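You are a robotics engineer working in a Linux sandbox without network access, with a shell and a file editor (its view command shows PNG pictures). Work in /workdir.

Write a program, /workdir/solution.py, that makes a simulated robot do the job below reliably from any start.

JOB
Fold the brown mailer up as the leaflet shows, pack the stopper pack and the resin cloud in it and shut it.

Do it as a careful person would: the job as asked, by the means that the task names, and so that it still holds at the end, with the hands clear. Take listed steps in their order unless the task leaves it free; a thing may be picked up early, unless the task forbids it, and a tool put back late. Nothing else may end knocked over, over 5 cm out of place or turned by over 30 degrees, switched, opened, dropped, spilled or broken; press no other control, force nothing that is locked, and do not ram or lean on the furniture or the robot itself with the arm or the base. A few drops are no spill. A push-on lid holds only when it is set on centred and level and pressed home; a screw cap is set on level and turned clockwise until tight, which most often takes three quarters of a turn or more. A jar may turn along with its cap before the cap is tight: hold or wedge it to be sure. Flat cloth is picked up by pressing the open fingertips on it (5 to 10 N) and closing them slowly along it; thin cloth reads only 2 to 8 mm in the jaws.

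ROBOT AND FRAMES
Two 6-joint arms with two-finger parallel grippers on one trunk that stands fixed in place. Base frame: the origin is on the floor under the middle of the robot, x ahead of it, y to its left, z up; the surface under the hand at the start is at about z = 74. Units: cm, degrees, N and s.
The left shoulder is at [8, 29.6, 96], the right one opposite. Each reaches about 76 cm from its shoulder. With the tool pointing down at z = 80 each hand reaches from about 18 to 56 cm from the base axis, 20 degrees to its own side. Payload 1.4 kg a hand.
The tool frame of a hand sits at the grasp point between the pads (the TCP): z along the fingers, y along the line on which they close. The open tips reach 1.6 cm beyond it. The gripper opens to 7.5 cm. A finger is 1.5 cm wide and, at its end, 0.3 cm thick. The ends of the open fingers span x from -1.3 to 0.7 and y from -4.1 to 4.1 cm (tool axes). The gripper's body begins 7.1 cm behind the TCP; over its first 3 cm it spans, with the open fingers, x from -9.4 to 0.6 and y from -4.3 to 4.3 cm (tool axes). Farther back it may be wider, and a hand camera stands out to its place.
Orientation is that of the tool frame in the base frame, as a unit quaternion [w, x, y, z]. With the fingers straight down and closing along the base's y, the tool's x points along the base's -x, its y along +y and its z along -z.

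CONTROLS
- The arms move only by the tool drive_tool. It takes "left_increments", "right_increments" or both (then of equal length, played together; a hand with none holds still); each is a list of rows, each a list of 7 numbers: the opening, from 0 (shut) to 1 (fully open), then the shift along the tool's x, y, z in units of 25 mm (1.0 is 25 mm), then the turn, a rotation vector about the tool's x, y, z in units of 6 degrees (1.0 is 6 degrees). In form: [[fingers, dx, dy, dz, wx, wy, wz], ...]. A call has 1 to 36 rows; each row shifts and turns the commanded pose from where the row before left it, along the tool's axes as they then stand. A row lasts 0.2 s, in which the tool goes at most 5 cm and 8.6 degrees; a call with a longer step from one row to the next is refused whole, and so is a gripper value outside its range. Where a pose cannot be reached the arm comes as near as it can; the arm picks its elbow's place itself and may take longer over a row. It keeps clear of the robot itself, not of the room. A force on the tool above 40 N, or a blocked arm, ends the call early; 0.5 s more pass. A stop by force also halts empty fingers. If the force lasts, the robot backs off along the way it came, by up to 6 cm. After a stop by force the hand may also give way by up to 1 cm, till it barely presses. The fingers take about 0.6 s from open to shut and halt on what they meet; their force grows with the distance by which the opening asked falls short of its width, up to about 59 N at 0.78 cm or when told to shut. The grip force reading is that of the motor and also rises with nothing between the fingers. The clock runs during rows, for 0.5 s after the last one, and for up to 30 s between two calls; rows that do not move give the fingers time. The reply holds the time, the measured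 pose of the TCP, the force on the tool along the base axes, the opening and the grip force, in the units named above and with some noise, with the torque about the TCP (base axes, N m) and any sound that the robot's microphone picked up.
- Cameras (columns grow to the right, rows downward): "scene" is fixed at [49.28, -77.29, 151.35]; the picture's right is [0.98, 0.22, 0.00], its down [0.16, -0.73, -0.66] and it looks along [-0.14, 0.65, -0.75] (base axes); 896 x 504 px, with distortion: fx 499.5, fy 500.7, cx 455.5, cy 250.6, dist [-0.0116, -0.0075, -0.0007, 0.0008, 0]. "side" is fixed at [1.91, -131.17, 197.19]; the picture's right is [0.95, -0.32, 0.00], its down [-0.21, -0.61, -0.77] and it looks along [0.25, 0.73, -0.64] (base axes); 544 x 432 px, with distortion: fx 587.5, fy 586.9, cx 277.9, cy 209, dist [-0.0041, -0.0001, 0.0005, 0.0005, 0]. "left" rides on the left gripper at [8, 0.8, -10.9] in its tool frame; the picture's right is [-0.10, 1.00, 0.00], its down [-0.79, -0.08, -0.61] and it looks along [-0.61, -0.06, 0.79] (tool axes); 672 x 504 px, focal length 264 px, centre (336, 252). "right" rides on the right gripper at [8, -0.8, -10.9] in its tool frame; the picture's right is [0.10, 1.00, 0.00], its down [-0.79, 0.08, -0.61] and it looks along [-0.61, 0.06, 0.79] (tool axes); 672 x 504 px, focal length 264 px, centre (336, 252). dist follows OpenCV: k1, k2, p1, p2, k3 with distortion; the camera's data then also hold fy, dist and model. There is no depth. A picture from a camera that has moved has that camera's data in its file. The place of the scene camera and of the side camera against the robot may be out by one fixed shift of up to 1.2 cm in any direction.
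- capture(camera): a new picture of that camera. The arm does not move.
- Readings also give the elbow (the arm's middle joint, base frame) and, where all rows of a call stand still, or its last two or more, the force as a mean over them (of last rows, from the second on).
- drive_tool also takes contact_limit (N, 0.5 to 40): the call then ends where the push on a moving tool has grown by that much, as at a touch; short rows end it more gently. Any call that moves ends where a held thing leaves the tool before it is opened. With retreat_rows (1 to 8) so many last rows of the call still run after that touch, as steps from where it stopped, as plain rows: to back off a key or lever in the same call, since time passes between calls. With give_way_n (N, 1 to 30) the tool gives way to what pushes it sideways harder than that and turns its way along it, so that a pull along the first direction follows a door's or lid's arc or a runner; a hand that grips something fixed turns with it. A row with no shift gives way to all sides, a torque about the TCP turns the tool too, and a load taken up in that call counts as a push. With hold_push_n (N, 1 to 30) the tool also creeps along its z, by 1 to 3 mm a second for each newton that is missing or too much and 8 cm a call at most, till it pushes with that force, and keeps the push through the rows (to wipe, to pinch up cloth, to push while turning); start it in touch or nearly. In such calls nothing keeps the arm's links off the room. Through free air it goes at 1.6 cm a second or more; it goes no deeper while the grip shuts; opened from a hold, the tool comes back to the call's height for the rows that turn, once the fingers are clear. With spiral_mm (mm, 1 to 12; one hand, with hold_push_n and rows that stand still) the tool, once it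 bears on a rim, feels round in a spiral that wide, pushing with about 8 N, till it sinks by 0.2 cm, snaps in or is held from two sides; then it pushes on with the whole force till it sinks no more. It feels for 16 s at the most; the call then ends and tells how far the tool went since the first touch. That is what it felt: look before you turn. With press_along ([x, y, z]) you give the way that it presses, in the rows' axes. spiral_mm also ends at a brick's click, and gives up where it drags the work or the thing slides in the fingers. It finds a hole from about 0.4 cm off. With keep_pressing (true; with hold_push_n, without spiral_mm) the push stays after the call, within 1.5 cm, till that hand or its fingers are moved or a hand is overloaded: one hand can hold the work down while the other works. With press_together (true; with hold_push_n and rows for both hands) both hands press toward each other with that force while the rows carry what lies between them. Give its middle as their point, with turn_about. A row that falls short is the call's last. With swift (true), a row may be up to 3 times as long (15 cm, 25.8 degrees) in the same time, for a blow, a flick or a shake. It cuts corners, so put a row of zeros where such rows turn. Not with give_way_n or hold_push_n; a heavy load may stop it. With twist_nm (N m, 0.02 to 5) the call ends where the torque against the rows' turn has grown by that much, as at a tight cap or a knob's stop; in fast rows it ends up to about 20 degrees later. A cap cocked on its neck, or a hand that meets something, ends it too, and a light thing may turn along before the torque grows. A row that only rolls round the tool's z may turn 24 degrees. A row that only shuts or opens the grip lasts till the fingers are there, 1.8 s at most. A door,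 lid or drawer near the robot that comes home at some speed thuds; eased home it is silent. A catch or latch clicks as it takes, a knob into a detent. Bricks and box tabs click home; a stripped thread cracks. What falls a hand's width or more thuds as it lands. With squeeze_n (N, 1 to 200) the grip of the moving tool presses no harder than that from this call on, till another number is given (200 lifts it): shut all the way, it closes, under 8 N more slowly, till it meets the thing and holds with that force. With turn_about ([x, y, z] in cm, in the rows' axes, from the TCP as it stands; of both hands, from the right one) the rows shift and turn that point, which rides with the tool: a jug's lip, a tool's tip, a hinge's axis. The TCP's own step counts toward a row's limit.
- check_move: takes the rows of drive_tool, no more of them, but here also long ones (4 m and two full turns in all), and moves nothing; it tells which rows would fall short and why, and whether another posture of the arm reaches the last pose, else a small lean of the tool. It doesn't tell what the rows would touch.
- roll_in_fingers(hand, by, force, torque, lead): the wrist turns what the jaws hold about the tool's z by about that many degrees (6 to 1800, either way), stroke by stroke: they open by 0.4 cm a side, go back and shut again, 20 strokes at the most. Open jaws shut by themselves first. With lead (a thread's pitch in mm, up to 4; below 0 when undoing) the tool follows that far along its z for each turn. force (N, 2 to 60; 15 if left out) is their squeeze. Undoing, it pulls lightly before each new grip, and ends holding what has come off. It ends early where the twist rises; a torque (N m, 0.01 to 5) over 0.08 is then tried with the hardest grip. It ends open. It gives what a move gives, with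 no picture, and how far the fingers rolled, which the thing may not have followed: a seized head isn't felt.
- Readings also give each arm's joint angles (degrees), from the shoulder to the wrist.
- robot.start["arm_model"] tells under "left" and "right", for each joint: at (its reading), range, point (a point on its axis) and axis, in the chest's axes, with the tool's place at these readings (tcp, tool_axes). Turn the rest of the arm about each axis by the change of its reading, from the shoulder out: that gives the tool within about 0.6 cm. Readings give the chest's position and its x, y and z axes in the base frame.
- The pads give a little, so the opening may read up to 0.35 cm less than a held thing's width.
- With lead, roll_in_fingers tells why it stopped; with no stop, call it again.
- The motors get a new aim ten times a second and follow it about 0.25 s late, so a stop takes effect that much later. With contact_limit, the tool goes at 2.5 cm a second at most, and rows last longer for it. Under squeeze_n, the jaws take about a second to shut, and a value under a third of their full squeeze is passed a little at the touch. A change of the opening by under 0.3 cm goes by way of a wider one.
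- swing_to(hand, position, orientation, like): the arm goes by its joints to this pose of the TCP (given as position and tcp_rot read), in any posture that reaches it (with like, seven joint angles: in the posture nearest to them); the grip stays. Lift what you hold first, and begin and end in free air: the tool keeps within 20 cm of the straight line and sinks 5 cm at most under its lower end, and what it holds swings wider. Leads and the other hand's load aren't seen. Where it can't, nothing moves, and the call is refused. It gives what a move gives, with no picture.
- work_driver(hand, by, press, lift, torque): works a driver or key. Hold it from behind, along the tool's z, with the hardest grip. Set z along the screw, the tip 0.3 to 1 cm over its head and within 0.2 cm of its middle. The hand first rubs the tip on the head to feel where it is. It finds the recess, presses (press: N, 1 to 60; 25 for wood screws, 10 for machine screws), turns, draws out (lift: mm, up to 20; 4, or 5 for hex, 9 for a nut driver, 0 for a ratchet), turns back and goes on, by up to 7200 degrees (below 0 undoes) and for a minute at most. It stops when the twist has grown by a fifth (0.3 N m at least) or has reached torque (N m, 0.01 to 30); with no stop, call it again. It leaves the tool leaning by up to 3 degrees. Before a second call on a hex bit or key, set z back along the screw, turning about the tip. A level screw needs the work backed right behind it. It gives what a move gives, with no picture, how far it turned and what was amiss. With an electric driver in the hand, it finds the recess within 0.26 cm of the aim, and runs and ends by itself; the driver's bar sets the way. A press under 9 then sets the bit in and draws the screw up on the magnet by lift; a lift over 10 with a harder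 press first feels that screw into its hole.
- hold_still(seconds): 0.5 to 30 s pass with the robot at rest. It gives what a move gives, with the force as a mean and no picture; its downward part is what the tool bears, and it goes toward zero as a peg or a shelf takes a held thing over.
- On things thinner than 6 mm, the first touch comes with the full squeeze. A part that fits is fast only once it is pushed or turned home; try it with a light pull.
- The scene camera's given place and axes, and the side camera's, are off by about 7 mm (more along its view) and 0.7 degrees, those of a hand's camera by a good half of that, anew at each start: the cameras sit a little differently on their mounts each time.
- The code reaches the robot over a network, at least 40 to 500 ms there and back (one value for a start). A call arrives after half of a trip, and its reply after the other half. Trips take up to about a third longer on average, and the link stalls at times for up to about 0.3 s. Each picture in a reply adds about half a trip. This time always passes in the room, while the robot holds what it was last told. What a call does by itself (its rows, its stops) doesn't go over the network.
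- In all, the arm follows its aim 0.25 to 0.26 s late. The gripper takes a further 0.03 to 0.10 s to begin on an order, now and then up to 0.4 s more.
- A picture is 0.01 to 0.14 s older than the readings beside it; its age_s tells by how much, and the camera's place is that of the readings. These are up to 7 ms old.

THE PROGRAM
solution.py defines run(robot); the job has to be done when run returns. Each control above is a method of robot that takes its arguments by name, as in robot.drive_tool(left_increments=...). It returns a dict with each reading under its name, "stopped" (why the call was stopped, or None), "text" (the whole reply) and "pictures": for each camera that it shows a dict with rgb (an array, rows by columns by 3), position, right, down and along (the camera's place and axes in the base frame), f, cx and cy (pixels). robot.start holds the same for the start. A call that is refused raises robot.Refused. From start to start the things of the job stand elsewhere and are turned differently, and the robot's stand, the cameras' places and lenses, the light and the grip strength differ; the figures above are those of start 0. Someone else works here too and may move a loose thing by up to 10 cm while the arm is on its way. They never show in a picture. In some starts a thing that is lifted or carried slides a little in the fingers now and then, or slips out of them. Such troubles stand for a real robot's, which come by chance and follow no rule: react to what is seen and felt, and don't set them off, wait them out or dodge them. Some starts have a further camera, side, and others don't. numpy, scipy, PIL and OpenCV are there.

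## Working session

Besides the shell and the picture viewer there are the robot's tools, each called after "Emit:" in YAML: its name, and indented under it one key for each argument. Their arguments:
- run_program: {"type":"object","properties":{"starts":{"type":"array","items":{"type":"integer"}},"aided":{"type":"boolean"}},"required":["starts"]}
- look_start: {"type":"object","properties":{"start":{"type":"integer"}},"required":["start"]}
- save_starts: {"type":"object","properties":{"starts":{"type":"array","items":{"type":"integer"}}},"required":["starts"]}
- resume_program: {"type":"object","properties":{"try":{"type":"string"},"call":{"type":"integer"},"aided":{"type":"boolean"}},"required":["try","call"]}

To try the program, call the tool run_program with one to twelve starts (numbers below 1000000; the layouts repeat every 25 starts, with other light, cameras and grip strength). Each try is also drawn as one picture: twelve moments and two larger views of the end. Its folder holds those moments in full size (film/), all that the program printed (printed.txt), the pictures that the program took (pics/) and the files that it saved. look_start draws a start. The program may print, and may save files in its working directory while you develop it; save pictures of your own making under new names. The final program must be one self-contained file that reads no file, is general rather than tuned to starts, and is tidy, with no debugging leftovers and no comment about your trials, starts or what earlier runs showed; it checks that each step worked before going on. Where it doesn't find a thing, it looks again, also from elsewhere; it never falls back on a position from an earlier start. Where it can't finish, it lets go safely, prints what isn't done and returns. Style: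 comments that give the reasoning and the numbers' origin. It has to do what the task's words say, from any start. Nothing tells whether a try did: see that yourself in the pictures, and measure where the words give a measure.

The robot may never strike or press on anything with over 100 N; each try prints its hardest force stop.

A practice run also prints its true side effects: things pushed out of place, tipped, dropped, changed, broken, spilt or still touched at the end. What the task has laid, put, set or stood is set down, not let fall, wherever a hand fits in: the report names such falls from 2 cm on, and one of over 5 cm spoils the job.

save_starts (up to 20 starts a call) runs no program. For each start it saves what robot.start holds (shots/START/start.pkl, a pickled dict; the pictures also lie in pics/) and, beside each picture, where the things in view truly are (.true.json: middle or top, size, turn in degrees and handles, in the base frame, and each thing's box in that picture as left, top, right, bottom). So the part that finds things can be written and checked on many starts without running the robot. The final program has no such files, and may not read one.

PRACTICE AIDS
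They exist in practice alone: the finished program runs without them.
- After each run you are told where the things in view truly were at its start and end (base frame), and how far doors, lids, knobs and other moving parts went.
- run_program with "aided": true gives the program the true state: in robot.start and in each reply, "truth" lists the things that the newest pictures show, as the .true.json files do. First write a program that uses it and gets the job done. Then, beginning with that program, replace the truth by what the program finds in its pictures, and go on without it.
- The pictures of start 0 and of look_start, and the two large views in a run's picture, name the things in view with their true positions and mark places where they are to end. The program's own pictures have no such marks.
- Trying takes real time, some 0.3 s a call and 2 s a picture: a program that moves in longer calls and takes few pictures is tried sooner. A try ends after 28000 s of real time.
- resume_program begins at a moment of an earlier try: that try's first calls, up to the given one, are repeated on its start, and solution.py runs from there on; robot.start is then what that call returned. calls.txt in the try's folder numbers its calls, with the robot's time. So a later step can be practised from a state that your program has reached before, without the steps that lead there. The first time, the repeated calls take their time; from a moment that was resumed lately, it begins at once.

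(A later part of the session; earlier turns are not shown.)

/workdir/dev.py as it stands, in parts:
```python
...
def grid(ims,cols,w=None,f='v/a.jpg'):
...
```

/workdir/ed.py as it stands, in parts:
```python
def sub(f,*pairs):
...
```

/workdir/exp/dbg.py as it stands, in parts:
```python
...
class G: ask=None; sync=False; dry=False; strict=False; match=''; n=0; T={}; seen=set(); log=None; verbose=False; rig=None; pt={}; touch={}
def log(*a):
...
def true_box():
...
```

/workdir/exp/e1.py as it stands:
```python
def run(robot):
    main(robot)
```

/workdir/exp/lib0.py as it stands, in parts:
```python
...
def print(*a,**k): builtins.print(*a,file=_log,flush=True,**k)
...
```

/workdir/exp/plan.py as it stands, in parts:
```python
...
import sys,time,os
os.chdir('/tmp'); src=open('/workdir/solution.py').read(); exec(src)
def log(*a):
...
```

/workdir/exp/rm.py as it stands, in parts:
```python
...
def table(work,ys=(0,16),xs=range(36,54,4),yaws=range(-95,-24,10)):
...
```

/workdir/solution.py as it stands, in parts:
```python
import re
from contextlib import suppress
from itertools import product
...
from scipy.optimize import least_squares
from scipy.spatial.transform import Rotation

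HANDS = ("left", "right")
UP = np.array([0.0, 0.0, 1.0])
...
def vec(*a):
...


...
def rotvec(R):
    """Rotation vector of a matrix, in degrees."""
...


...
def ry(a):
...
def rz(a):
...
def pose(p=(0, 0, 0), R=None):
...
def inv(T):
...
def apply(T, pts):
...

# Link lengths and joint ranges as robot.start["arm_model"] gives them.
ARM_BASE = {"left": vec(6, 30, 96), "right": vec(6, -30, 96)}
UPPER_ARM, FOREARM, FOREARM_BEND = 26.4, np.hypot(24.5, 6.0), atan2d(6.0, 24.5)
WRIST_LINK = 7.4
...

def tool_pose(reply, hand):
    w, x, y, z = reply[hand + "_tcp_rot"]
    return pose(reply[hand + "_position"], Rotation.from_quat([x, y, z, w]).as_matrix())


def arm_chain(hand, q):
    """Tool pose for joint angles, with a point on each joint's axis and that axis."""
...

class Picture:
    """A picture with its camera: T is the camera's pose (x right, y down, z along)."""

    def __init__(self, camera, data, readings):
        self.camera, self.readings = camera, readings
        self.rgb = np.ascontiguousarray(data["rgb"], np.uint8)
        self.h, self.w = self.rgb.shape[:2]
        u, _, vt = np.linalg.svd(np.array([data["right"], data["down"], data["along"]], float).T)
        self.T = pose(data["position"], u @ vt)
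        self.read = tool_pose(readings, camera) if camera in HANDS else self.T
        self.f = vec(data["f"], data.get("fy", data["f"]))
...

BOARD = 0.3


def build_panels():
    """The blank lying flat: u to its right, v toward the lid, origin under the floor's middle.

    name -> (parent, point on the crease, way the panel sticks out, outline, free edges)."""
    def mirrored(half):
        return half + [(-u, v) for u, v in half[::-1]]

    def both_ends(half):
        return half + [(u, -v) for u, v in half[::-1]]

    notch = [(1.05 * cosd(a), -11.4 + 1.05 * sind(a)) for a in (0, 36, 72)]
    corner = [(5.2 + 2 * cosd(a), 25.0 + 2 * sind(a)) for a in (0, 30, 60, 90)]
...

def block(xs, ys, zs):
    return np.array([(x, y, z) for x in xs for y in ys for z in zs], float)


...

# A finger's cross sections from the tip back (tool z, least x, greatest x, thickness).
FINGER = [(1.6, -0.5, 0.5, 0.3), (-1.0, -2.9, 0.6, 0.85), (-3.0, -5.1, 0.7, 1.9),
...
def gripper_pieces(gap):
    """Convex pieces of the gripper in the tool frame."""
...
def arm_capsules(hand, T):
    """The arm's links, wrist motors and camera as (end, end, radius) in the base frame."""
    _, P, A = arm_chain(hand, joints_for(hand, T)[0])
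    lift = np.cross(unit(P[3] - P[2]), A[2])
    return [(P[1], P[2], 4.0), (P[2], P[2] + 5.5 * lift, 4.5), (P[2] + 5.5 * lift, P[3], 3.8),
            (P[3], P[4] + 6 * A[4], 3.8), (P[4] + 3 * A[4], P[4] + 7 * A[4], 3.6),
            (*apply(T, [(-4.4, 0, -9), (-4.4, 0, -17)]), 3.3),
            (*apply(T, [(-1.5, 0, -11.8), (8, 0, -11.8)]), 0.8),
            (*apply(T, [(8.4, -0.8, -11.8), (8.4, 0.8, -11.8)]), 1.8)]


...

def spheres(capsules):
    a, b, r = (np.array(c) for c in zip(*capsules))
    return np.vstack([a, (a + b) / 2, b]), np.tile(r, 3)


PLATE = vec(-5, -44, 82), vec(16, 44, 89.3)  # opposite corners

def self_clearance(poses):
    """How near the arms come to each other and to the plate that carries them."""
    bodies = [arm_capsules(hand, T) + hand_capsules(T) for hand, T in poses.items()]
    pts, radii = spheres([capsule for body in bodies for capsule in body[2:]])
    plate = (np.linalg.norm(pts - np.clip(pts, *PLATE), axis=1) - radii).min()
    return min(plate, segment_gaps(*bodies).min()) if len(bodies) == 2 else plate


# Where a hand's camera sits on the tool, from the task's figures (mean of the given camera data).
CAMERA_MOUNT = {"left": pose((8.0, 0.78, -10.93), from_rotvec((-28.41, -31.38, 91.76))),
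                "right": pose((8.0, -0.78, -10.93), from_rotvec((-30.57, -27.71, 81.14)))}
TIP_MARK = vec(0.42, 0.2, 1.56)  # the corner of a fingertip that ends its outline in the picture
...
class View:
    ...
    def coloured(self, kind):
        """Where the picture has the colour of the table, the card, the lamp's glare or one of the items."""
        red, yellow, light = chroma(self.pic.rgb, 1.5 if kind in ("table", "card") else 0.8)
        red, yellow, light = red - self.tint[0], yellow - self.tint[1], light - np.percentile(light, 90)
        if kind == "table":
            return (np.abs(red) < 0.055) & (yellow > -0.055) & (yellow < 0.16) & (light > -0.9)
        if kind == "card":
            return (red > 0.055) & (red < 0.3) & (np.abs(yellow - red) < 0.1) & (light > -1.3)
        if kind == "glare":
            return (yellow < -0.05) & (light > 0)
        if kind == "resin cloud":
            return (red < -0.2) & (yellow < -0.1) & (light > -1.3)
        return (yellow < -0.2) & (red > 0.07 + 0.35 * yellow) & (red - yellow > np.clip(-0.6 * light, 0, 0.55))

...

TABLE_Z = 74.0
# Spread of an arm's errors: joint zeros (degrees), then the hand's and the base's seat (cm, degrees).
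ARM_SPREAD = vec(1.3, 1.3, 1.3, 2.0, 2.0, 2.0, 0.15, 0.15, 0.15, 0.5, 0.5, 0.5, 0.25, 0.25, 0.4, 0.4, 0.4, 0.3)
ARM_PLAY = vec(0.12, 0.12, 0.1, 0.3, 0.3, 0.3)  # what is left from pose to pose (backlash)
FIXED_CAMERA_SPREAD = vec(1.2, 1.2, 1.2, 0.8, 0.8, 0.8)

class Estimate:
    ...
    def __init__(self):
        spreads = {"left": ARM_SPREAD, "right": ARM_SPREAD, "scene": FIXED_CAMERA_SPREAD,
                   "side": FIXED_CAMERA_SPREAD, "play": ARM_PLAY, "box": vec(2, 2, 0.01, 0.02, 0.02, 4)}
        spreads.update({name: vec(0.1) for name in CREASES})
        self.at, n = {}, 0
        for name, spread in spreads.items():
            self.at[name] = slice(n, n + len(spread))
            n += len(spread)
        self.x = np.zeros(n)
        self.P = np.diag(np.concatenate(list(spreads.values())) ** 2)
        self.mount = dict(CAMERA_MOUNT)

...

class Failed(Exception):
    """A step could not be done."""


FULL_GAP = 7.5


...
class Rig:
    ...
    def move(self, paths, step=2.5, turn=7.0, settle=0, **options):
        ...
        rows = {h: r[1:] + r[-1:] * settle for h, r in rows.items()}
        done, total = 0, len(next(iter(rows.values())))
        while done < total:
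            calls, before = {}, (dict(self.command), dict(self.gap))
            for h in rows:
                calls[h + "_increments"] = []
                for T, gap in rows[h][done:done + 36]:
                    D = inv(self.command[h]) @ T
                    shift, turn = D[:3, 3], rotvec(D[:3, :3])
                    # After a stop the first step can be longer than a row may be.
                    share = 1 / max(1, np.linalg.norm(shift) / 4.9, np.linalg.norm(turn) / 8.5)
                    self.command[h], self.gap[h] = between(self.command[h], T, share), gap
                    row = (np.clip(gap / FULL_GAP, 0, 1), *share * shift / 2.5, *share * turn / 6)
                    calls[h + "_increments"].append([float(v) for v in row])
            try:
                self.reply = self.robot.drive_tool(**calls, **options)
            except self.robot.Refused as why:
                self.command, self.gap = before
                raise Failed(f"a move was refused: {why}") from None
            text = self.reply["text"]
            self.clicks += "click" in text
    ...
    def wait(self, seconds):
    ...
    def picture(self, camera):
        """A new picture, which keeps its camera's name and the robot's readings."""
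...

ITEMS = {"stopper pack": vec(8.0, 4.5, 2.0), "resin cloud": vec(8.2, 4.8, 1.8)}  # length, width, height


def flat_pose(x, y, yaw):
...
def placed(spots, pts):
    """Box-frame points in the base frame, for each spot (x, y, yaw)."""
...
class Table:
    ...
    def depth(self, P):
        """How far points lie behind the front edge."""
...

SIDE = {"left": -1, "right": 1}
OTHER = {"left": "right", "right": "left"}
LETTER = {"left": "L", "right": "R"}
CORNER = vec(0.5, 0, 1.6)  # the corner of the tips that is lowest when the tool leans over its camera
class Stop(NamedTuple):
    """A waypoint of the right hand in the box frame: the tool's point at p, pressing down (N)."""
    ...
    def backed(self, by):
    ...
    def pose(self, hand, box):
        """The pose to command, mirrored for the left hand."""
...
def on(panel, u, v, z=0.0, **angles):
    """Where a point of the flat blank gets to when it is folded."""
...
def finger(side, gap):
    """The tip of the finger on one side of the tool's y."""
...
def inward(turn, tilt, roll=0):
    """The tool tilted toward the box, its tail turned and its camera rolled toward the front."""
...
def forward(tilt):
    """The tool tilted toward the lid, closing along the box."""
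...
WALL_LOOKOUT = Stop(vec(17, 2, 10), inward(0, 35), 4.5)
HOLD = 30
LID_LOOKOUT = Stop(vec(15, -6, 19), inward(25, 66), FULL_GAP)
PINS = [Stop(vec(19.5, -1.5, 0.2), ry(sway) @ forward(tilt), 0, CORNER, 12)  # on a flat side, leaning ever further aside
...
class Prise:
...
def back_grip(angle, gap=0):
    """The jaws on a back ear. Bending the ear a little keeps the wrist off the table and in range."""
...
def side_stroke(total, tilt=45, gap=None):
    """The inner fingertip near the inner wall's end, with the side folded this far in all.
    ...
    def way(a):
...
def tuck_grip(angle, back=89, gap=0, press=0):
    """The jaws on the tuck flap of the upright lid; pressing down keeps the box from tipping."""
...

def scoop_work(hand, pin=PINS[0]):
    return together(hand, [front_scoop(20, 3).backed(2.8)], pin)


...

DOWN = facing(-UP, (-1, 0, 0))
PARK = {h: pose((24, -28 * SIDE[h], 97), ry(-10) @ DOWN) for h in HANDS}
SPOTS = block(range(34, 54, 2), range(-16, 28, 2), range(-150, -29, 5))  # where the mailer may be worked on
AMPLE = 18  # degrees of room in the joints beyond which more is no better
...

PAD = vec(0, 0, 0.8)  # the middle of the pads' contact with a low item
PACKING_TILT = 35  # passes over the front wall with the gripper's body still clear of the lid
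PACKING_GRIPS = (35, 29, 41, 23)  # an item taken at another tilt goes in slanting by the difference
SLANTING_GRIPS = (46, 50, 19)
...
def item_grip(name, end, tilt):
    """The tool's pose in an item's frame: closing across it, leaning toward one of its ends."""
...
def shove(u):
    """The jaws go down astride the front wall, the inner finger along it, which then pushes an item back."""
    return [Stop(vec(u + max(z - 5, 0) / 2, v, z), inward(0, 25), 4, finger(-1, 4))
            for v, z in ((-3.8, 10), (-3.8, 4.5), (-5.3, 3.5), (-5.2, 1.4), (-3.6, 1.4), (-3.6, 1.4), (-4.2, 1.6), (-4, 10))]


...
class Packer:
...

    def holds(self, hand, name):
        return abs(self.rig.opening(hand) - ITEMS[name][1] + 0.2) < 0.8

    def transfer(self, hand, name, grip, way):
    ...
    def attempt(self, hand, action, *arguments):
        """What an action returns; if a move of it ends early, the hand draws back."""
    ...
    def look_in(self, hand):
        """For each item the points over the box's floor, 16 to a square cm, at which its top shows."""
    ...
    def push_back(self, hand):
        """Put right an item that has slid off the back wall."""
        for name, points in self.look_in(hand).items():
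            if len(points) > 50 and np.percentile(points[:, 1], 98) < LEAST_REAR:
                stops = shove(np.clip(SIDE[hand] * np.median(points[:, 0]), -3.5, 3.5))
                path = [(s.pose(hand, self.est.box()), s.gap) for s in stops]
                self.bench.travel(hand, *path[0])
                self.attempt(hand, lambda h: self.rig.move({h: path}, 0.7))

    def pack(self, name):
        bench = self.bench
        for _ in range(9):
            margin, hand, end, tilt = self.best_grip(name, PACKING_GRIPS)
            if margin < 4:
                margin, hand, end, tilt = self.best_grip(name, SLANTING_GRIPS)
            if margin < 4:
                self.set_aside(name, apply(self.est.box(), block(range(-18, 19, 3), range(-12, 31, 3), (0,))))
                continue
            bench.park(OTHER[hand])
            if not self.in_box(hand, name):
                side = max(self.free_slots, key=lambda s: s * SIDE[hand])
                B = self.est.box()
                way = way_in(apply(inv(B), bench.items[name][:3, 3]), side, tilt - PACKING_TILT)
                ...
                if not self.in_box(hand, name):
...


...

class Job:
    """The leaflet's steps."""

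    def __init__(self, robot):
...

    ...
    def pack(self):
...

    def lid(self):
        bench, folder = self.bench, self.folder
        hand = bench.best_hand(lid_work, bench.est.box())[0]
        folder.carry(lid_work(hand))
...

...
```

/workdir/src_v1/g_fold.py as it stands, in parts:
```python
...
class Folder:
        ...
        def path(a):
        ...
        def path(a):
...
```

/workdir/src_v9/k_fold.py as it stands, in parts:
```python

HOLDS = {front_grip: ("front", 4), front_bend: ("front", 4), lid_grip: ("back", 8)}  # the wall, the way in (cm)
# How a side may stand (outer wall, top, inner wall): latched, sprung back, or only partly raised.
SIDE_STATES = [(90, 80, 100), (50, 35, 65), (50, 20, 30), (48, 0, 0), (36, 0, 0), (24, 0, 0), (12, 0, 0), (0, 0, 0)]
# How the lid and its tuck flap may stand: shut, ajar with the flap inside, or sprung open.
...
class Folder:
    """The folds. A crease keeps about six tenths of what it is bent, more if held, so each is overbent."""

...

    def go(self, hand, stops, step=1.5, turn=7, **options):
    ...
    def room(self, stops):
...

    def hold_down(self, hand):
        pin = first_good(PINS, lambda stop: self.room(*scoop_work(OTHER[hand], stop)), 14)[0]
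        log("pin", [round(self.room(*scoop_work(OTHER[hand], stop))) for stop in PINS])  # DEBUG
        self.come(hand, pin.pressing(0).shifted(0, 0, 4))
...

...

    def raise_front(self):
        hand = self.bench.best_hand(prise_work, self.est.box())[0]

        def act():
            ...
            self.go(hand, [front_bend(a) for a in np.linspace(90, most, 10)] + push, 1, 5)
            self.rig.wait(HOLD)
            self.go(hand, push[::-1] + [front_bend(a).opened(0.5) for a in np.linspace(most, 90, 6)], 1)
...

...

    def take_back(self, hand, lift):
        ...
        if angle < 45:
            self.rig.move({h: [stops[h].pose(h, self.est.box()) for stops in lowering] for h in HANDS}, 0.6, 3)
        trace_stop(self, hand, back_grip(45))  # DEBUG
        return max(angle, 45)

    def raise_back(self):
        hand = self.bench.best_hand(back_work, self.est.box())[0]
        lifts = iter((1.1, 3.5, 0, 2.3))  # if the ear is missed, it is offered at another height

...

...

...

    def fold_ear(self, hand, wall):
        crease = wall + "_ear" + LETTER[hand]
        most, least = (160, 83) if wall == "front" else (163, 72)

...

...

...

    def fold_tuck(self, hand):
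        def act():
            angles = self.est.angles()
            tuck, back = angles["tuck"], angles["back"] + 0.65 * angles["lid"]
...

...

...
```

```bash
cd /workdir && cat > exp/lint.py <<'EOF'
import ast, re, collections
src = open('solution.py').read()
tree = ast.parse(src)
words = collections.Counter(re.findall(r'[A-Za-z_][A-Za-z_0-9]*', re.sub(r'#.*|"""[\s\S]*?"""', '', src)))
defs = []
for node in ast.walk(tree):
    if isinstance(node, (ast.FunctionDef, ast.ClassDef)):
        defs.append(node.name)
    if isinstance(node, (ast.Import, ast.ImportFrom)):
        defs += [a.asname or a.name for a in node.names]
    if isinstance(node, ast.Attribute) and isinstance(node.ctx, ast.Store):
        loads = [n for n in ast.walk(tree) if isinstance(n, ast.Attribute) and n.attr == node.attr and isinstance(n.ctx, ast.Load)]
        if not loads: print('attr never read', node.attr)
for node in tree.body:
    if isinstance(node, ast.Assign):
        defs += [n.id for t in node.targets for n in ast.walk(t) if isinstance(n, ast.Name)]
print('unused', [d for d in set(defs) if words[d] < 2])
for f in ast.walk(tree):
    if isinstance(f, ast.FunctionDef):
        loads = {n.id for n in ast.walk(f) if isinstance(n, ast.Name) and isinstance(n.ctx, ast.Load)}
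        stores = {n.id for n in ast.walk(f) if isinstance(n, ast.Name) and isinstance(n.ctx, ast.Store)}
        un = [a.arg for a in f.args.args if a.arg not in loads and a.arg != 'self'] + [s for s in stores - loads if s != '_']
        if un: print(f.name, 'unused', un)
import builtins
known = set(dir(builtins)) | set(defs) | {n.id for n in ast.walk(tree) if isinstance(n, ast.Name) and isinstance(n.ctx, ast.Store)} | {n.arg for n in ast.walk(tree) if isinstance(n, ast.arg)}
print('undefined', {n.id for n in ast.walk(tree) if isinstance(n, ast.Name)} - known)
print('long', [(i + 1, len(l)) for i, l in enumerate(src.splitlines()) if len(l) > 120])
print('undocumented', [f.name for f in ast.walk(tree) if isinstance(f, ast.FunctionDef) and not ast.get_docstring(f) and f.end_lineno - f.lineno > 6])
EOF
python3 exp/lint.py; grep -n -i -E "start [0-9]|trial|earlier run|debug|truth|\"side\"" solution.py; cat ed.py; cat mk
```

```text
unused ['run']
push_back unused ['name']
undefined {'why'}
long [(337, 127), (1077, 121), (1311, 129), (1450, 127), (1457, 121), (1487, 130), (1563, 123), (1578, 129), (1585, 125), (1614, 127), (1678, 121), (1756, 124), (1801, 124), (2035, 132), (2117, 125), (2173, 121), (2176, 135)]
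undocumented ['run', '__init__', '__init__', '__init__', '__init__', 'pack', 'raise_front', 'raise_back', 'fold_ear', 'fold_tuck', 'steps', 'lid', 'act', 'act', 'act', 'scoop', 'roll', 'act', 'act', 'act', 'act']
630:                   "side": FIXED_CAMERA_SPREAD, "play": ARM_PLAY, "box": vec(2, 2, 0.01, 0.02, 0.02, 4)}
def sub(f,*pairs):
    f='/workdir/'+(f if '/' in f else 'src/'+[n for n in __import__('os').listdir('/workdir/src') if n.startswith(f+'_')][0]); s=open(f).read()
    for a,b in zip(pairs[::2],pairs[1::2]):
        if isinstance(a,tuple):
            assert s.count(a[0])==1,(f,a[0],s.count(a[0])); i=s.index(a[0]); j=s.index(a[1],i+1) if a[1] else len(s); s=s[:i]+b+s[j:]
        else:
            assert s.count(a)==1,(f,a,s.count(a)); s=s.replace(a,b)
    open(f,'w').write(s)
#!/bin/bash
# mk exp.py [checkpoint.pkl ...]
cd /workdir; cat src/*.py exp/dbg.py > solution.py
e=$1; shift
python3 - "$@" >> solution.py <<'PY'
import sys,re,os
o={}
for p in sys.argv[1:]:
    name=p.split('ck_')[1][:-4]
    t=[float(l.split()[5]) for l in open(os.path.dirname(p)+'/log.txt') if l.startswith('CHECKPOINT '+name+' ')][-1]
    o[t]=(name,open(p,'rb').read())
print('BLOBS='+repr(o))
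PY
cat $e >> solution.py; python3 -m py_compile solution.py
```

```bash
cd /workdir && awk 'length > 120 {print FILENAME": "$0}' src/*.py | grep -v 'DEBUG$' | cut -c5-
```

```text
c_model.py:     return min(np.linalg.norm(local - np.clip(local, P.min(0), P.max(0)), axis=1).min(initial=99) for P in gripper_pieces(gap))
h_paths.py: PINS = [Stop(vec(19.5, -1.5, 0.2), ry(sway) @ forward(tilt), 0, CORNER, 12)  # on a flat side, leaning ever further aside
i_bench.py:                         path.append((arm_chain(hand, a + s * (b - a))[0], np.interp(leg + s, (1, 2), (self.rig.gap[hand], gap))))
i_bench.py:         limit = np.min([np.full(len(spots), AMPLE), 3 * table.depth(spots) - 9, 4 * table.depth(placed(spots, pressed)).min(1),
i_bench.py:                     least = min(least, self.room({h: s.pose(h, flat_pose(*spots[i])) for h, s in stops.items()}, enough))
i_bench.py:         poses = (tip_at(p - 1.3 * sind(min(tilt, 0)) * UP, rz(way) @ rx(sway) @ ry(-tilt) @ DOWN, CORNER) for sway, tilt in leans)
j_items.py: LEAST_REAR = 3.9  # an item's rear end shows at v = 4.3 to 4.8 by the back wall; from 3.3 down it is in the tuck flap's way
j_items.py:     points = [(*near, CARRY_HEIGHT + 0.5), (*near, z + 8.5), (u, -0.6, z + 8.5), (u, 0.1, z + 6.8), (u, 0.3, z + 1), (u, 1.2, z)]
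j_items.py:             for v, z in ((-3.8, 10), (-3.8, 4.5), (-5.3, 3.5), (-5.2, 1.4), (-3.6, 1.4), (-3.6, 1.4), (-4.2, 1.6), (-4, 10))]
j_items.py:         return min(min(self.bench.room({hand: P}), 8 * gripper_clearance(P, FULL_GAP, things)) for P in (T, T @ pose(-9 * UP)))
j_items.py:         """Take an item and carry it by way of some poses, setting it down at the last. False if it did not get there."""
j_items.py:         zone = np.vstack([apply(between(A, B, s), blank) for A, B in zip(stations, stations[1:4]) for s in (0, 0.3, 0.6, 1)]
j_items.py:                 self.attempt(hand, self.transfer, name, item_grip(name, end, tilt), [B @ T @ pose(R=rz(-end)) for T in way])
k_fold.py:             self.go(hand, [back_grip(a, 0.5) for a in np.linspace(most, 84, 6)] + [back_grip(84, 3), back_grip(84, 3).backed(5)], 1)
k_fold.py:                 touch = side_stroke(90, 45, gap)._replace(p=on("innerR", 19.8, -1, -1, outerR=outer, topR=top, innerR=inner))
k_fold.py:             self.go(hand, [tuck_grip(80 + 42 * s, 89 - 3 * s, min(5 * s, 3), 6) for s in np.linspace(0.1, 1, 6)], 0.5, 5)
k_fold.py:             self.go(hand, [tuck_grip(*state) for state in ((105, 86, 3), (85, 87, 1), (75, 88), (75, 88), (68, 93), (62, 92, 1))], 0.7)
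```

```bash
cd /workdir && cat > /tmp/tidy.py <<'EOF'
import sys; sys.path.insert(0,'/workdir')
from ed import sub
def head(title): return f"\n\n# {'-'*10} {title} {'-'*(106-len(title))}\n\n"
sub('a', 'import re\n', '''"""Fold the brown mailer as its leaflet shows, pack the stopper pack and the resin cloud, and shut it.

The arms' readings are off by more than the card's thickness, so a model of the mailer is fitted to
every picture. One filter learns from these fits the arms' and cameras' errors, the mailer's place and
the angle of each crease. The folds are paths in the mailer's own frame; before each, the mailer is
moved to where the joints have room for it, and after each, the crease is measured and bent again if
it has sprung back too far.

Units are cm, degrees, N and s. Poses are 4 x 4 matrices. A crease's angle is 0 when it lies flat.
"""
import re
''',
 'from scipy.spatial.transform import Rotation\n\n', 'from scipy.spatial.transform import Rotation\n' + head('Geometry')[1:],
 '\n\n# Link lengths', head('The arms') + '# Link lengths',
 'def tool_pose(reply, hand):\n', 'def tool_pose(reply, hand):\n    """A tool\'s pose as the motors read it."""\n')
sub('b', '\n\nclass Picture:', head('Cameras') + '\nclass Picture:'[1:])
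sub('c', '\n\nBOARD = 0.3\n', head('Shapes of the mailer and the robot') + 'BOARD = 0.3  # the card\'s thickness, as the jaws read it\n',
 '''    name -> (parent, point on the crease, way the panel sticks out, outline, free edges)."""''',
 '''    The sizes are measured in pictures of the blank. For each panel the result holds its parent,
    a point on its crease, the way it sticks out, its outline and which edges of that are cut."""''',
 "# A finger's cross sections from the tip back (tool z, least x, greatest x, thickness).",
 "# A finger's cross sections from the tip back (tool z, least x, greatest x, thickness). Its ends are as\n# the task gives them, the taper between them as pictures show it.",
 '''    return min(np.linalg.norm(local - np.clip(local, P.min(0), P.max(0)), axis=1).min(initial=99) for P in gripper_pieces(gap))''',
 '''    return min(np.linalg.norm(local - np.clip(local, P.min(0), P.max(0)), axis=1).min(initial=99)
               for P in gripper_pieces(gap))''',
 '''as (end, end, radius) in the base frame."""''', '''as (end, end, radius) in the base frame, sized from pictures."""''',
 'vec(16, 44, 89.3)  # opposite corners', 'vec(16, 44, 89.3)  # opposite corners of the plate that carries the arms',
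 'How near the arms come to each other and to the plate that carries them.', 'How near the arms come to each other and to the plate.',
 'def block(xs, ys, zs):\n', 'def block(xs, ys, zs):\n    """All points of a grid."""\n',
 'def spheres(capsules):\n', 'def spheres(capsules):\n    """The capsules\' ends and middles, and their radii."""\n')
sub('d', "\n\n# Where a hand's camera", head('Fitting the mailer to a picture') + "# Where a hand's camera",
 '''the lamp's glare or one of the items."""''', '''the lamp's glare or one of the items.

        Colours are taken against the table's, which cancels the camera's cast. The bounds lie between
        the things' colours: brown card, a light blue cloud, a purple pack."""''')
sub('e', '\n\nTABLE_Z = 74.0\n', head('What is known') + 'TABLE_Z = 74.0  # from the task\n',
 "then the hand's and the base's seat (cm, degrees).\n", "then the hand's and the base's seat (cm, degrees).\n# Together they come to the task's \"some millimetres and mostly 2 to 6 degrees\".\n",
 'FIXED_CAMERA_SPREAD = vec(1.2, 1.2, 1.2, 0.8, 0.8, 0.8)', 'SCENE_SPREAD = vec(1.2, 1.2, 1.2, 0.8, 0.8, 0.8)  # the task\'s bounds for the fixed camera',
 '''"scene": FIXED_CAMERA_SPREAD,
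                   "side": FIXED_CAMERA_SPREAD, "play": ARM_PLAY, "box"''', '''"scene": SCENE_SPREAD, "play": ARM_PLAY,
                   "box"''')
sub('f', '\n\nclass Failed', head('Moving and looking') + 'class Failed',
 'FULL_GAP = 7.5\n', 'FULL_GAP = 7.5  # the gripper\'s widest opening\n',
 '''shift, turn = D[:3, 3], rotvec(D[:3, :3])
                    # After a stop the first step can be longer than a row may be.
                    share = 1 / max(1, np.linalg.norm(shift) / 4.9, np.linalg.norm(turn) / 8.5)''',
 '''shift, twist = D[:3, 3], rotvec(D[:3, :3])
                    # After a stop the first step can be longer than a row may be (5 cm, 8.6 degrees).
                    share = 1 / max(1, np.linalg.norm(shift) / 4.9, np.linalg.norm(twist) / 8.5)''',
 '*share * turn / 6)', '*share * twist / 6)')
sub('g', '\n\nITEMS = {"stopper pack": vec(8.0, 4.5, 2.0), "resin cloud": vec(8.2, 4.8, 1.8)}  # length, width, height',
 head('Finding things on the table') + '# Length, width and height, measured in pictures.\nITEMS = {"stopper pack": vec(8.0, 4.5, 2.0), "resin cloud": vec(8.2, 4.8, 1.8)}')
sub('h', '\n\nSIDE = {', head("The hands' paths, in the mailer's frame") [:-1] + '''# Places follow from the panels' sizes above. The tool's leans are those that keep the gripper's body
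# and camera clear of the card and the table while the wrist stays within its range.

SIDE = {''',
 'HOLD = 30\n', '',
 '''PINS = [Stop(vec(19.5, -1.5, 0.2), ry(sway) @ forward(tilt), 0, CORNER, 12)  # on a flat side, leaning ever further aside
''', '''# The tips pinning a flat side to the table, leaning ever further out of the other hand's way.
PINS = [Stop(vec(19.5, -1.5, 0.2), ry(sway) @ forward(tilt), 0, CORNER, 12)
''',
 'def scoop_work(', '# The outermost waypoints of each piece of work; where the arms have room for these, they have for all.\n\n\ndef scoop_work(')
sub('i', '\n\nDOWN = facing', head('Making room') + 'DOWN = facing',
 'for h in HANDS}\nSPOTS', 'for h in HANDS}  # above the standing lid\nSPOTS',
 '''                        path.append((arm_chain(hand, a + s * (b - a))[0], np.interp(leg + s, (1, 2), (self.rig.gap[hand], gap))))
''', '''                        opening = np.interp(leg + s, (1, 2), (self.rig.gap[hand], gap))
                        path.append((arm_chain(hand, a + s * (b - a))[0], opening))
''',
 '''3 * table.depth(spots) - 9, 4 * table.depth(placed(spots, pressed)).min(1),
''', '''3 * table.depth(spots) - 9,
                        4 * table.depth(placed(spots, pressed)).min(1),
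''',
 '''                    least = min(least, self.room({h: s.pose(h, flat_pose(*spots[i])) for h, s in stops.items()}, enough))
''', '''                    poses = {hand: stop.pose(hand, flat_pose(*spots[i])) for hand, stop in stops.items()}
                    least = min(least, self.room(poses, enough))
''',
 '''@ DOWN, CORNER) for sway, tilt in leans)''', '''@ DOWN, CORNER)
                 for sway, tilt in leans)''')
sub('j', '\n\nPAD = vec', head('The items') + 'PAD = vec',
 "LEAST_REAR = 3.9  # an item's rear end shows at v = 4.3 to 4.8 by the back wall; from 3.3 down it is in the tuck flap's way",
 "# By the back wall an item's rear end shows at v = 4.3 to 4.8; from 3.3 down it is in the tuck flap's way.\nLEAST_REAR = 3.9",
 '(*near, z + 8.5), (u, -0.6', '(*near, z + 8.5),\n              (u, -0.6',
 '''    return [Stop(vec(u + max(z - 5, 0) / 2, v, z), inward(0, 25), 4, finger(-1, 4))
            for v, z in ((-3.8, 10), (-3.8, 4.5), (-5.3, 3.5), (-5.2, 1.4), (-3.6, 1.4), (-3.6, 1.4), (-4.2, 1.6), (-4, 10))]''',
 '''    track = (-3.8, 10), (-3.8, 4.5), (-5.3, 3.5), (-5.2, 1.4), (-3.6, 1.4), (-3.6, 1.4), (-4.2, 1.6), (-4, 10)
    return [Stop(vec(u + max(z - 5, 0) / 2, v, z), inward(0, 25), 4, finger(-1, 4)) for v, z in track]''',
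 'FULL_GAP, things)) for P in (T,', 'FULL_GAP, things))\n                   for P in (T,',
 'Take an item and carry it by way of some poses, setting it down at the last. False if it did not get there.', 'Take an item along some poses and set it down at the last. False if it did not get there.',
 '''blank) for A, B in zip(stations, stations[1:4]) for s in (0, 0.3, 0.6, 1)]''', '''blank)
                          for A, B in zip(stations, stations[1:4]) for s in (0, 0.3, 0.6, 1)]''',
 '''                self.attempt(hand, self.transfer, name, item_grip(name, end, tilt), [B @ T @ pose(R=rz(-end)) for T in way])
''', '''                way = [B @ T @ pose(R=rz(-end)) for T in way]
                self.attempt(hand, self.transfer, name, item_grip(name, end, tilt), way)
''',
 '''        for name, points in self.look_in(hand).items():
            log("rear", name, len(points) and np.percentile(points[:, 1], 98), name in G.seen and apply(inv(true_box()), np.array(G.T[name]["centre"])))  # DEBUG
''', '''        for points in self.look_in(hand).values():
            log("rear", len(points) and np.percentile(points[:, 1], 98))  # DEBUG
''',
 '    def pack(self, name):\n', '    def pack(self, name):\n        """Put an item into the box and see that it lies there."""\n',
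 '    def holds(self, hand, name):\n', '    def holds(self, hand, name):\n        """True if the jaws read the item\'s width, less what the pads give."""\n')
sub('k', '\n\nHOLDS = {', head('The folds') + 'SETTING_TIME = 30  # how long the stiffest creases are held bent, since card creeps under load\nHOLDS = {',
 '''            self.go(hand, [back_grip(a, 0.5) for a in np.linspace(most, 84, 6)] + [back_grip(84, 3), back_grip(84, 3).backed(5)], 1)
''', '''            free = back_grip(84, 3)
            self.go(hand, [back_grip(a, 0.5) for a in np.linspace(most, 84, 6)] + [free, free.backed(5)], 1)
''',
 '''                touch = side_stroke(90, 45, gap)._replace(p=on("innerR", 19.8, -1, -1, outerR=outer, topR=top, innerR=inner))
''', '''                end = on("innerR", 19.8, -1, -1, outerR=outer, topR=top, innerR=inner)
                touch = side_stroke(90, 45, gap)._replace(p=end)
''',
 '''            self.go(hand, [tuck_grip(80 + 42 * s, 89 - 3 * s, min(5 * s, 3), 6) for s in np.linspace(0.1, 1, 6)], 0.5, 5)
''', '''            push = [tuck_grip(80 + 42 * s, 89 - 3 * s, min(5 * s, 3), 6) for s in np.linspace(0.1, 1, 6)]
            self.go(hand, push, 0.5, 5)
''',
 '''            self.go(hand, [tuck_grip(*state) for state in ((105, 86, 3), (85, 87, 1), (75, 88), (75, 88), (68, 93), (62, 92, 1))], 0.7)
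''', '''            easing = (105, 86, 3), (85, 87, 1), (75, 88), (75, 88), (68, 93), (62, 92, 1)
            self.go(hand, [tuck_grip(*state) for state in easing], 0.7)
''',
 '    def raise_front(self):\n', '    def raise_front(self):\n        """Prise the front wall up, take it in the jaws and bend it as far in as it goes."""\n',
 '    def raise_back(self):\n', '    def raise_back(self):\n        """Bend the back wall by one of its ears; the lid comes along unbent."""\n',
 '    def fold_ear(self, hand, wall):\n', '    def fold_ear(self, hand, wall):\n        """Push an ear round until it lies almost against its wall."""\n',
 '    def fold_tuck(self, hand):\n', '    def fold_tuck(self, hand):\n        """Twist the tuck flap forward, so that it is bent and the lid is not."""\n',
 '    def hold_down(self, hand):\n', '    def hold_down(self, hand):\n        """Pin the blank, lest the other hand push it away."""\n')
s=open('/workdir/src/k_fold.py').read().replace('wait(HOLD)','wait(SETTING_TIME)'); open('/workdir/src/k_fold.py','w').write(s)
sub('l', '\n\nclass Job:', head('The job') + 'class Job:',
 'def run(robot):\n', 'def run(robot):\n    """Do the steps in turn. One that fails is begun anew with the hands clear, twice at most."""\n',
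 '    def lid(self):\n', '    def lid(self):\n        """Shut the box, once the items are seen to leave the tuck flap its room."""\n')
EOF
python3 /tmp/tidy.py && grep -n "HOLD\b" src/*.py exp/dbg.py exp/e1.py; grep -n "side" exp/dbg.py | head; ./fin && python3 exp/lint.py && grep -n "^# ---" solution.py && sed -n 1,32p solution.py
```

```text
95:NAMES_='survey clear front back earsR earsL sideL sideR pack wings lid end'.split()
  2362  14808 115483 solution.py
unused ['run']
undefined {'why'}
long []
undocumented ['__init__', '__init__', '__init__', '__init__', 'steps', 'act', 'act', 'act', 'scoop', 'roll', 'act', 'act', 'act', 'act']
21:# ---------- Geometry --------------------------------------------------------------------------------------------------
121:# ---------- The arms --------------------------------------------------------------------------------------------------
204:# ---------- Cameras ---------------------------------------------------------------------------------------------------
243:# ---------- Shapes of the mailer and the robot ------------------------------------------------------------------------
407:# ---------- Fitting the mailer to a picture ---------------------------------------------------------------------------
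647:# ---------- What is known ---------------------------------------------------------------------------------------------
758:# ---------- Moving and looking ----------------------------------------------------------------------------------------
920:# ---------- Finding things on the table -------------------------------------------------------------------------------
1046:# ---------- The hands' paths, in the mailer's frame -------------------------------------------------------------------
1301:# ---------- Making room -----------------------------------------------------------------------------------------------
1607:# ---------- The items -------------------------------------------------------------------------------------------------
1869:# ---------- The folds -------------------------------------------------------------------------------------------------
2274:# ---------- The job ---------------------------------------------------------------------------------------------------
"""Fold the brown mailer as its leaflet shows, pack the stopper pack and the resin cloud, and shut it.

The arms' readings are off by more than the card's thickness, so a model of the mailer is fitted to
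every picture. One filter learns from these fits the arms' and cameras' errors, the mailer's place and
the angle of each crease. The folds are paths in the mailer's own frame; before each, the mailer is
moved to where the joints have room for it, and after each, the crease is measured and bent again if
it has sprung back too far.

Units are cm, degrees, N and s. Poses are 4 x 4 matrices. A crease's angle is 0 when it lies flat.
"""
import re
from contextlib import suppress
from itertools import product
from typing import NamedTuple

import numpy as np
import cv2
from scipy.optimize import least_squares
from scipy.spatial.transform import Rotation

# ---------- Geometry --------------------------------------------------------------------------------------------------

HANDS = ("left", "right")
UP = np.array([0.0, 0.0, 1.0])
TIP = 1.6 * UP  # the middle of the fingertips in the tool frame


def vec(*a):
    return np.array(a, float)


def unit(v):
```

```bash
cd /workdir && python3 - <<'EOF'
from ed import sub
sub('l', '''                return
    print("The mailer''', '''                return
            print(f"Trouble with {name}: {why}. Beginning it anew.")
    print("The mailer''')
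EOF
./fin && tail -22 solution.py && cp solution.py final_a.py
```

```text
  2363  14815 115552 solution.py
        for hand in HANDS:
            with suppress(Failed):
                self.bench.park(hand)


def run(robot):
    """Do the steps in turn. One that fails is begun anew with the hands clear, twice at most."""
    job = Job(robot)
    steps, failures = job.steps(), 0
    while steps:
        name, step = steps[0]
        try:
            step()
            steps, failures = steps[1:], 0
        except (Failed, ValueError) as why:
            job.withdraw()
            failures += 1
            if failures == 3:
                print(f"Gave up at {name}: {why}. Not done: {', '.join(name for name, _ in steps)}.")
                return
            print(f"Trouble with {name}: {why}. Beginning it anew.")
    print("The mailer is folded, packed and shut.")
```

Emit:
run_program:
  starts: [1014,1015,1016,1017,1018,1021,1022,1023,1001,1002,1005,1006]

```text
start 1014: the program ran to its end; ended at 1056 s after 386 calls; force stops 0; side effects: none; picture: runs/091_start1014/film.png
truly, at the start (base frame, cm): brown mailer middle [44.2, 1.3, 74.2], turned -127.0 degrees; stopper pack middle [37.2, -14.3, 75.3], turned -17.0 degrees; brown mailer inside top [44.5, 1.1, 74.3], turned -127.0 degrees; resin cloud middle [64.4, 35.4, 74.9], turned 73.0 degrees; brown mailer right inner wall middle [32.9, -13.9, 74.1], turned to 0.0 degrees (shut 90.0, open 0.0); brown mailer right wall top middle [35.0, -11.1, 74.1], turned to 0.0 degrees (shut 90.0, open 0.0); brown mailer right outer wall middle [37.0, -8.3, 74.1], turned to -0.0 degrees (shut 90.0, open 0.0); brown mailer right front ear middle [31.2, -2.5, 74.2], turned to -0.0 degrees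 (shut 90.0, open 0.0); brown mailer right back ear middle [44.3, -12.2, 74.2], turned to 0.2 degrees (shut 90.0, open 0.0); brown mailer front wall middle [37.6, 6.2, 74.2], turned to -0.0 degrees (shut 90.0, open 0.0); brown mailer right lid wing middle [51.4, -16.5, 74.1], turned to 0.0 degrees (shut 90.0, open 0.0); brown mailer back wall middle [50.9, -3.7, 74.1], turned to 0.0 degrees (shut 90.0, open 0.0); brown mailer lid middle [57.4, -8.5, 74.1], turned to -0.0 degrees (shut 90.0, open 0.0); brown mailer left front ear middle [44.1, 14.8, 74.2], turned to -0.0 degrees (shut 90.0, open 0.0); brown mailer left outer wall middle [51.3, 10.9, 74.2], turned to -0.0 degrees (shut 90.0, open 0.0); brown mailer left back ear middle [57.2, 5.1, 74.1], turned to 0.0 degrees (shut 90.0, open 0.0)
truly, at the end (base frame, cm): brown mailer middle [44.9, 1.1, 74.1], turned -106.0 degrees; stopper pack middle [44.6, -2.3, 75.3], turned -18.0 degrees; brown mailer inside top [45.2, 1.0, 74.3], turned -106.0 degrees; resin cloud middle [46.1, 4.1, 75.2], turned -16.0 degrees; brown mailer left front ear middle [44.4, 10.1, 77.2], turned to 89.5 degrees (shut 90.0, open 0.0); brown mailer right wall top middle [42.5, -7.1, 80.5], turned to 80.2 degrees (shut 90.0, open 0.0); brown mailer left wall top middle [47.2, 9.3, 80.5], turned to 81.3 degrees (shut 90.0, open 0.0); brown mailer right front ear middle [39.7, -6.3, 77.2], turned to 89.5 degrees (shut 90.0, open 0.0); brown mailer right outer wall middle [42.4, -7.4, 77.3], turned to 89.6 degrees (shut 90.0, open 0.0); brown mailer right inner wall middle [42.6, -6.7, 77.5], turned to 99.1 degrees (shut 90.0, open 0.0); brown mailer left outer wall middle [47.3, 9.6, 77.3], turned to 89.6 degrees (shut 90.0, open 0.0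); brown mailer left inner wall middle [47.1, 8.9, 77.5], turned to 98.0 degrees (shut 90.0, open 0.0); brown mailer right lid wing middle [42.9, -6.3, 77.9], turned to 92.2 degrees (shut 90.0, open 0.0); brown mailer left lid wing middle [47.1, 8.4, 77.9], turned to 90.5 degrees (shut 90.0, open 0.0); brown mailer front wall middle [39.9, 2.5, 77.3], turned to 89.1 degrees (shut 90.0, open 0.0); brown mailer tuck flap middle [40.2, 2.4, 77.2], turned to 88.2 degrees (shut 90.0, open 0.0)
truly, parts that move: brown mailer right inner wall turns from 90 (shut) to 0 (open) degrees: 0 at the start, 0 to 109.2 on the way, 99.1 at the end; brown mailer right wall top turns from 90 (shut) to 0 (open) degrees: 0 at the start, -0.1 to 99.3 on the way, 80.2 at the end; brown mailer right outer wall turns from 90 (shut) to 0 (open) degrees: -0 at the start, -1.8 to 90.4 on the way, 89.6 at the end; brown mailer right front ear turns from 90 (shut) to 0 (open) degrees: -0 at the start, -8.8 to 156.9 on the way, 89.5 at the end; brown mailer right back ear turns from 90 (shut) to 0 (open) degrees: 0.2 at the start, -4.6 to 149.5 on the way, 89.5 at the end; brown mailer front wall turns from 90 (shut) to 0 (open) degrees: -0 at the start, -0 to 140.8 on the way, 89.1 at the end; brown mailer right lid wing turns from 90 (shut) to 0 (open) degrees: 0 at the start, -0.9 to 172 on the way, 92.2 at the end; brown mailer back wall turns from 90 (shut) to 0 (open) degrees: 0 at the start, -0.3 to 137.8 on the way, 91.2 at the end
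The mailer is folded, packed and shut.

start 1015: the program ran to its end; ended at 1036 s after 334 calls; force stops 0; side effects: none; picture: runs/091_start1015/film.png
truly, at the start (base frame, cm): brown mailer middle [39.1, 11.0, 74.2], turned -71.0 degrees; stopper pack middle [43.8, -23.3, 75.0], turned 85.0 degrees; brown mailer inside top [39.4, 11.1, 74.3], turned -71.0 degrees; resin cloud middle [51.0, 46.2, 74.9], turned 49.0 degrees; brown mailer left outer wall middle [35.1, 22.3, 74.2], turned to 0.0 degrees (shut 90.0, open 0.0); brown mailer left wall top middle [34.0, 25.6, 74.2], turned to -0.0 degrees (shut 90.0, open 0.0); brown mailer left front ear middle [27.8, 18.5, 74.2], turned to -0.0 degrees (shut 90.0, open 0.0); brown mailer left inner wall middle [32.9, 28.8, 74.2], turned to -0.0 degrees (shut 90.0, open 0.0); long gold ray middle [35.9, -50.7, 74.6], turned 93.0 degrees; brown mailer left back ear middle [43.3, 23.8, 74.2], turned to -0.0 degrees (shut 90.0, open 0.0); brown mailer front wall middle [31.2, 8.3, 74.2], turned to -0.0 degrees (shut 90.0, open 0.0); long gold ray middle [41.1, -50.7, 74.6], turned 88.0 degrees; brown mailer back wall middle [46.9, 13.7, 74.2], turned to -0.0 degrees (shut 90.0, open 0.0); round mirror middle [47.5, -38.0, 74.7], turned -90.0 degrees; long gold ray middle [46.0, -50.7, 74.6], turned 91.0 degrees; brown mailer left lid wing middle [51.3, 25.8, 74.2], turned to -0.0 degrees (shut 90.0, open 0.0)
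truly, at the end (base frame, cm): brown mailer middle [44.8, 2.2, 74.1], turned -105.0 degrees; stopper pack middle [44.6, -1.1, 75.3], turned -15.0 degrees; brown mailer inside top [45.1, 2.1, 74.3], turned -105.0 degrees; resin cloud middle [46.0, 5.7, 75.2], turned -13.0 degrees; brown mailer right wall top middle [42.6, -6.0, 80.5], turned to 80.3 degrees (shut 90.0, open 0.0); brown mailer left front ear middle [44.1, 11.2, 77.2], turned to 89.5 degrees (shut 90.0, open 0.0); brown mailer left wall top middle [46.9, 10.5, 80.5], turned to 81.0 degrees (shut 90.0, open 0.0); round mirror middle [47.5, -38.0, 74.7], turned -90.0 degrees; brown mailer right front ear middle [39.7, -5.3, 77.2], turned to 89.5 degrees (shut 90.0, open 0.0); long gold ray middle [35.9, -50.7, 74.6], turned 93.0 degrees; brown mailer right outer wall middle [42.5, -6.3, 77.3], turned to 89.6 degrees (shut 90.0, open 0.0); brown mailer right inner wall middle [42.7, -5.7, 77.5], turned to 98.9 degrees (shut 90.0, open 0.0); brown mailer right lid wing middle [42.9, -5.2, 77.9], turned to 91.5 degrees (shut 90.0, open 0.0); brown mailer left outer wall middle [47.0, 10.8, 77.3], turned to 89.6 degrees (shut 90.0, open 0.0); brown mailer left inner wall middle [46.8, 10.1, 77.5], turned to 98.3 degrees (shut 90.0, open 0.0); brown mailer left lid wing middle [46.8, 9.6, 77.9], turned to 90.8 degrees (shut 90.0, open 0.0)
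truly, parts that move: brown mailer left outer wall turns from 90 (shut) to 0 (open) degrees: 0 at the start, -0.1 to 90.4 on the way, 89.6 at the end; brown mailer left wall top turns from 90 (shut) to 0 (open) degrees: -0 at the start, -0.4 to 94.2 on the way, 81 at the end; brown mailer left front ear turns from 90 (shut) to 0 (open) degrees: -0 at the start, -10.5 to 159.6 on the way, 89.5 at the end; brown mailer left inner wall turns from 90 (shut) to 0 (open) degrees: -0 at the start, -0 to 111.3 on the way, 98.3 at the end; brown mailer left back ear turns from 90 (shut) to 0 (open) degrees: -0 at the start, -18.4 to 161.2 on the way, 89.4 at the end; brown mailer front wall turns from 90 (shut) to 0 (open) degrees: -0 at the start, -0 to 141.5 on the way, 89.1 at the end; brown mailer back wall turns from 90 (shut) to 0 (open) degrees: -0 at the start, -0.3 to 138 on the way, 91.2 at the end; brown mailer left lid wing turns from 90 (shut) to 0 (open) degrees: -0 at the start, -26.4 to 172 on the way, 90.8 at the end
The mailer is folded, packed and shut.

start 1016: the program ran to its end; ended at 1061 s after 394 calls; force stops 0; side effects: none; picture: runs/091_start1016/film.png
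truly, at the start (base frame, cm): brown mailer middle [45.2, 15.1, 74.1], turned -121.0 degrees; stopper pack middle [41.5, -23.1, 75.0], turned 38.0 degrees; brown mailer inside top [45.5, 14.9, 74.3], turned -121.0 degrees; resin cloud middle [60.4, 48.5, 74.9], turned 44.0 degrees; brown mailer right inner wall middle [35.4, -1.1, 74.1], turned to -0.0 degrees (shut 90.0, open 0.0); brown mailer right wall top middle [37.2, 1.8, 74.1], turned to -0.0 degrees (shut 90.0, open 0.0); brown mailer right outer wall middle [39.0, 4.8, 74.1], turned to -0.0 degrees (shut 90.0, open 0.0); brown mailer right front ear middle [32.6, 10.1, 74.1], turned to -0.0 degrees (shut 90.0, open 0.0); brown mailer right back ear middle [46.6, 1.7, 74.1], turned to 0.0 degrees (shut 90.0, open 0.0); brown mailer right lid wing middle [54.1, -1.9, 74.1], turned to 0.0 degrees (shut 90.0, open 0.0); brown mailer front wall middle [38.1, 19.4, 74.1], turned to 0.0 degrees (shut 90.0, open 0.0); brown mailer back wall middle [52.3, 10.8, 74.1], turned to -0.0 degrees (shut 90.0, open 0.0); brown mailer left front ear middle [43.7, 28.5, 74.1], turned to -0.0 degrees (shut 90.0, open 0.0); brown mailer lid middle [59.3, 6.6, 74.1], turned to -0.0 degrees (shut 90.0, open 0.0); round mirror middle [52.5, -33.0, 74.7], turned -90.0 degrees
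truly, at the end (base frame, cm): brown mailer middle [47.2, 1.7, 74.1], turned -107.0 degrees; stopper pack middle [46.6, -1.6, 75.3], turned -18.0 degrees; brown mailer inside top [47.5, 1.6, 74.3], turned -107.0 degrees; resin cloud middle [48.5, 4.9, 75.2], turned -14.0 degrees; long gold ray middle [40.9, -45.7, 74.6], turned 93.0 degrees; brown mailer right wall top middle [44.7, -6.5, 80.5], turned to 78.6 degrees (shut 90.0, open 0.0); brown mailer left front ear middle [46.8, 10.7, 77.2], turned to 89.5 degrees (shut 90.0, open 0.0); brown mailer left wall top middle [49.6, 9.9, 80.5], turned to 79.9 degrees (shut 90.0, open 0.0); brown mailer right front ear middle [41.9, -5.6, 77.2], turned to 89.5 degrees (shut 90.0, open 0.0); brown mailer right outer wall middle [44.6, -6.8, 77.3], turned to 89.7 degrees (shut 90.0, open 0.0); brown mailer right inner wall middle [44.8, -6.1, 77.5], turned to 100.6 degrees (shut 90.0, open 0.0); brown mailer right lid wing middle [45.1, -5.7, 78.0], turned to 90.1 degrees (shut 90.0, open 0.0); long gold ray middle [46.1, -45.7, 74.6], turned 88.0 degrees; brown mailer front wall middle [42.2, 3.2, 77.3], turned to 89.1 degrees (shut 90.0, open 0.0); brown mailer tuck flap middle [42.5, 3.1, 77.3], turned to 88.8 degrees (shut 90.0, open 0.0); brown mailer left outer wall middle [49.7, 10.2, 77.3], turned to 89.6 degrees (shut 90.0, open 0.0)
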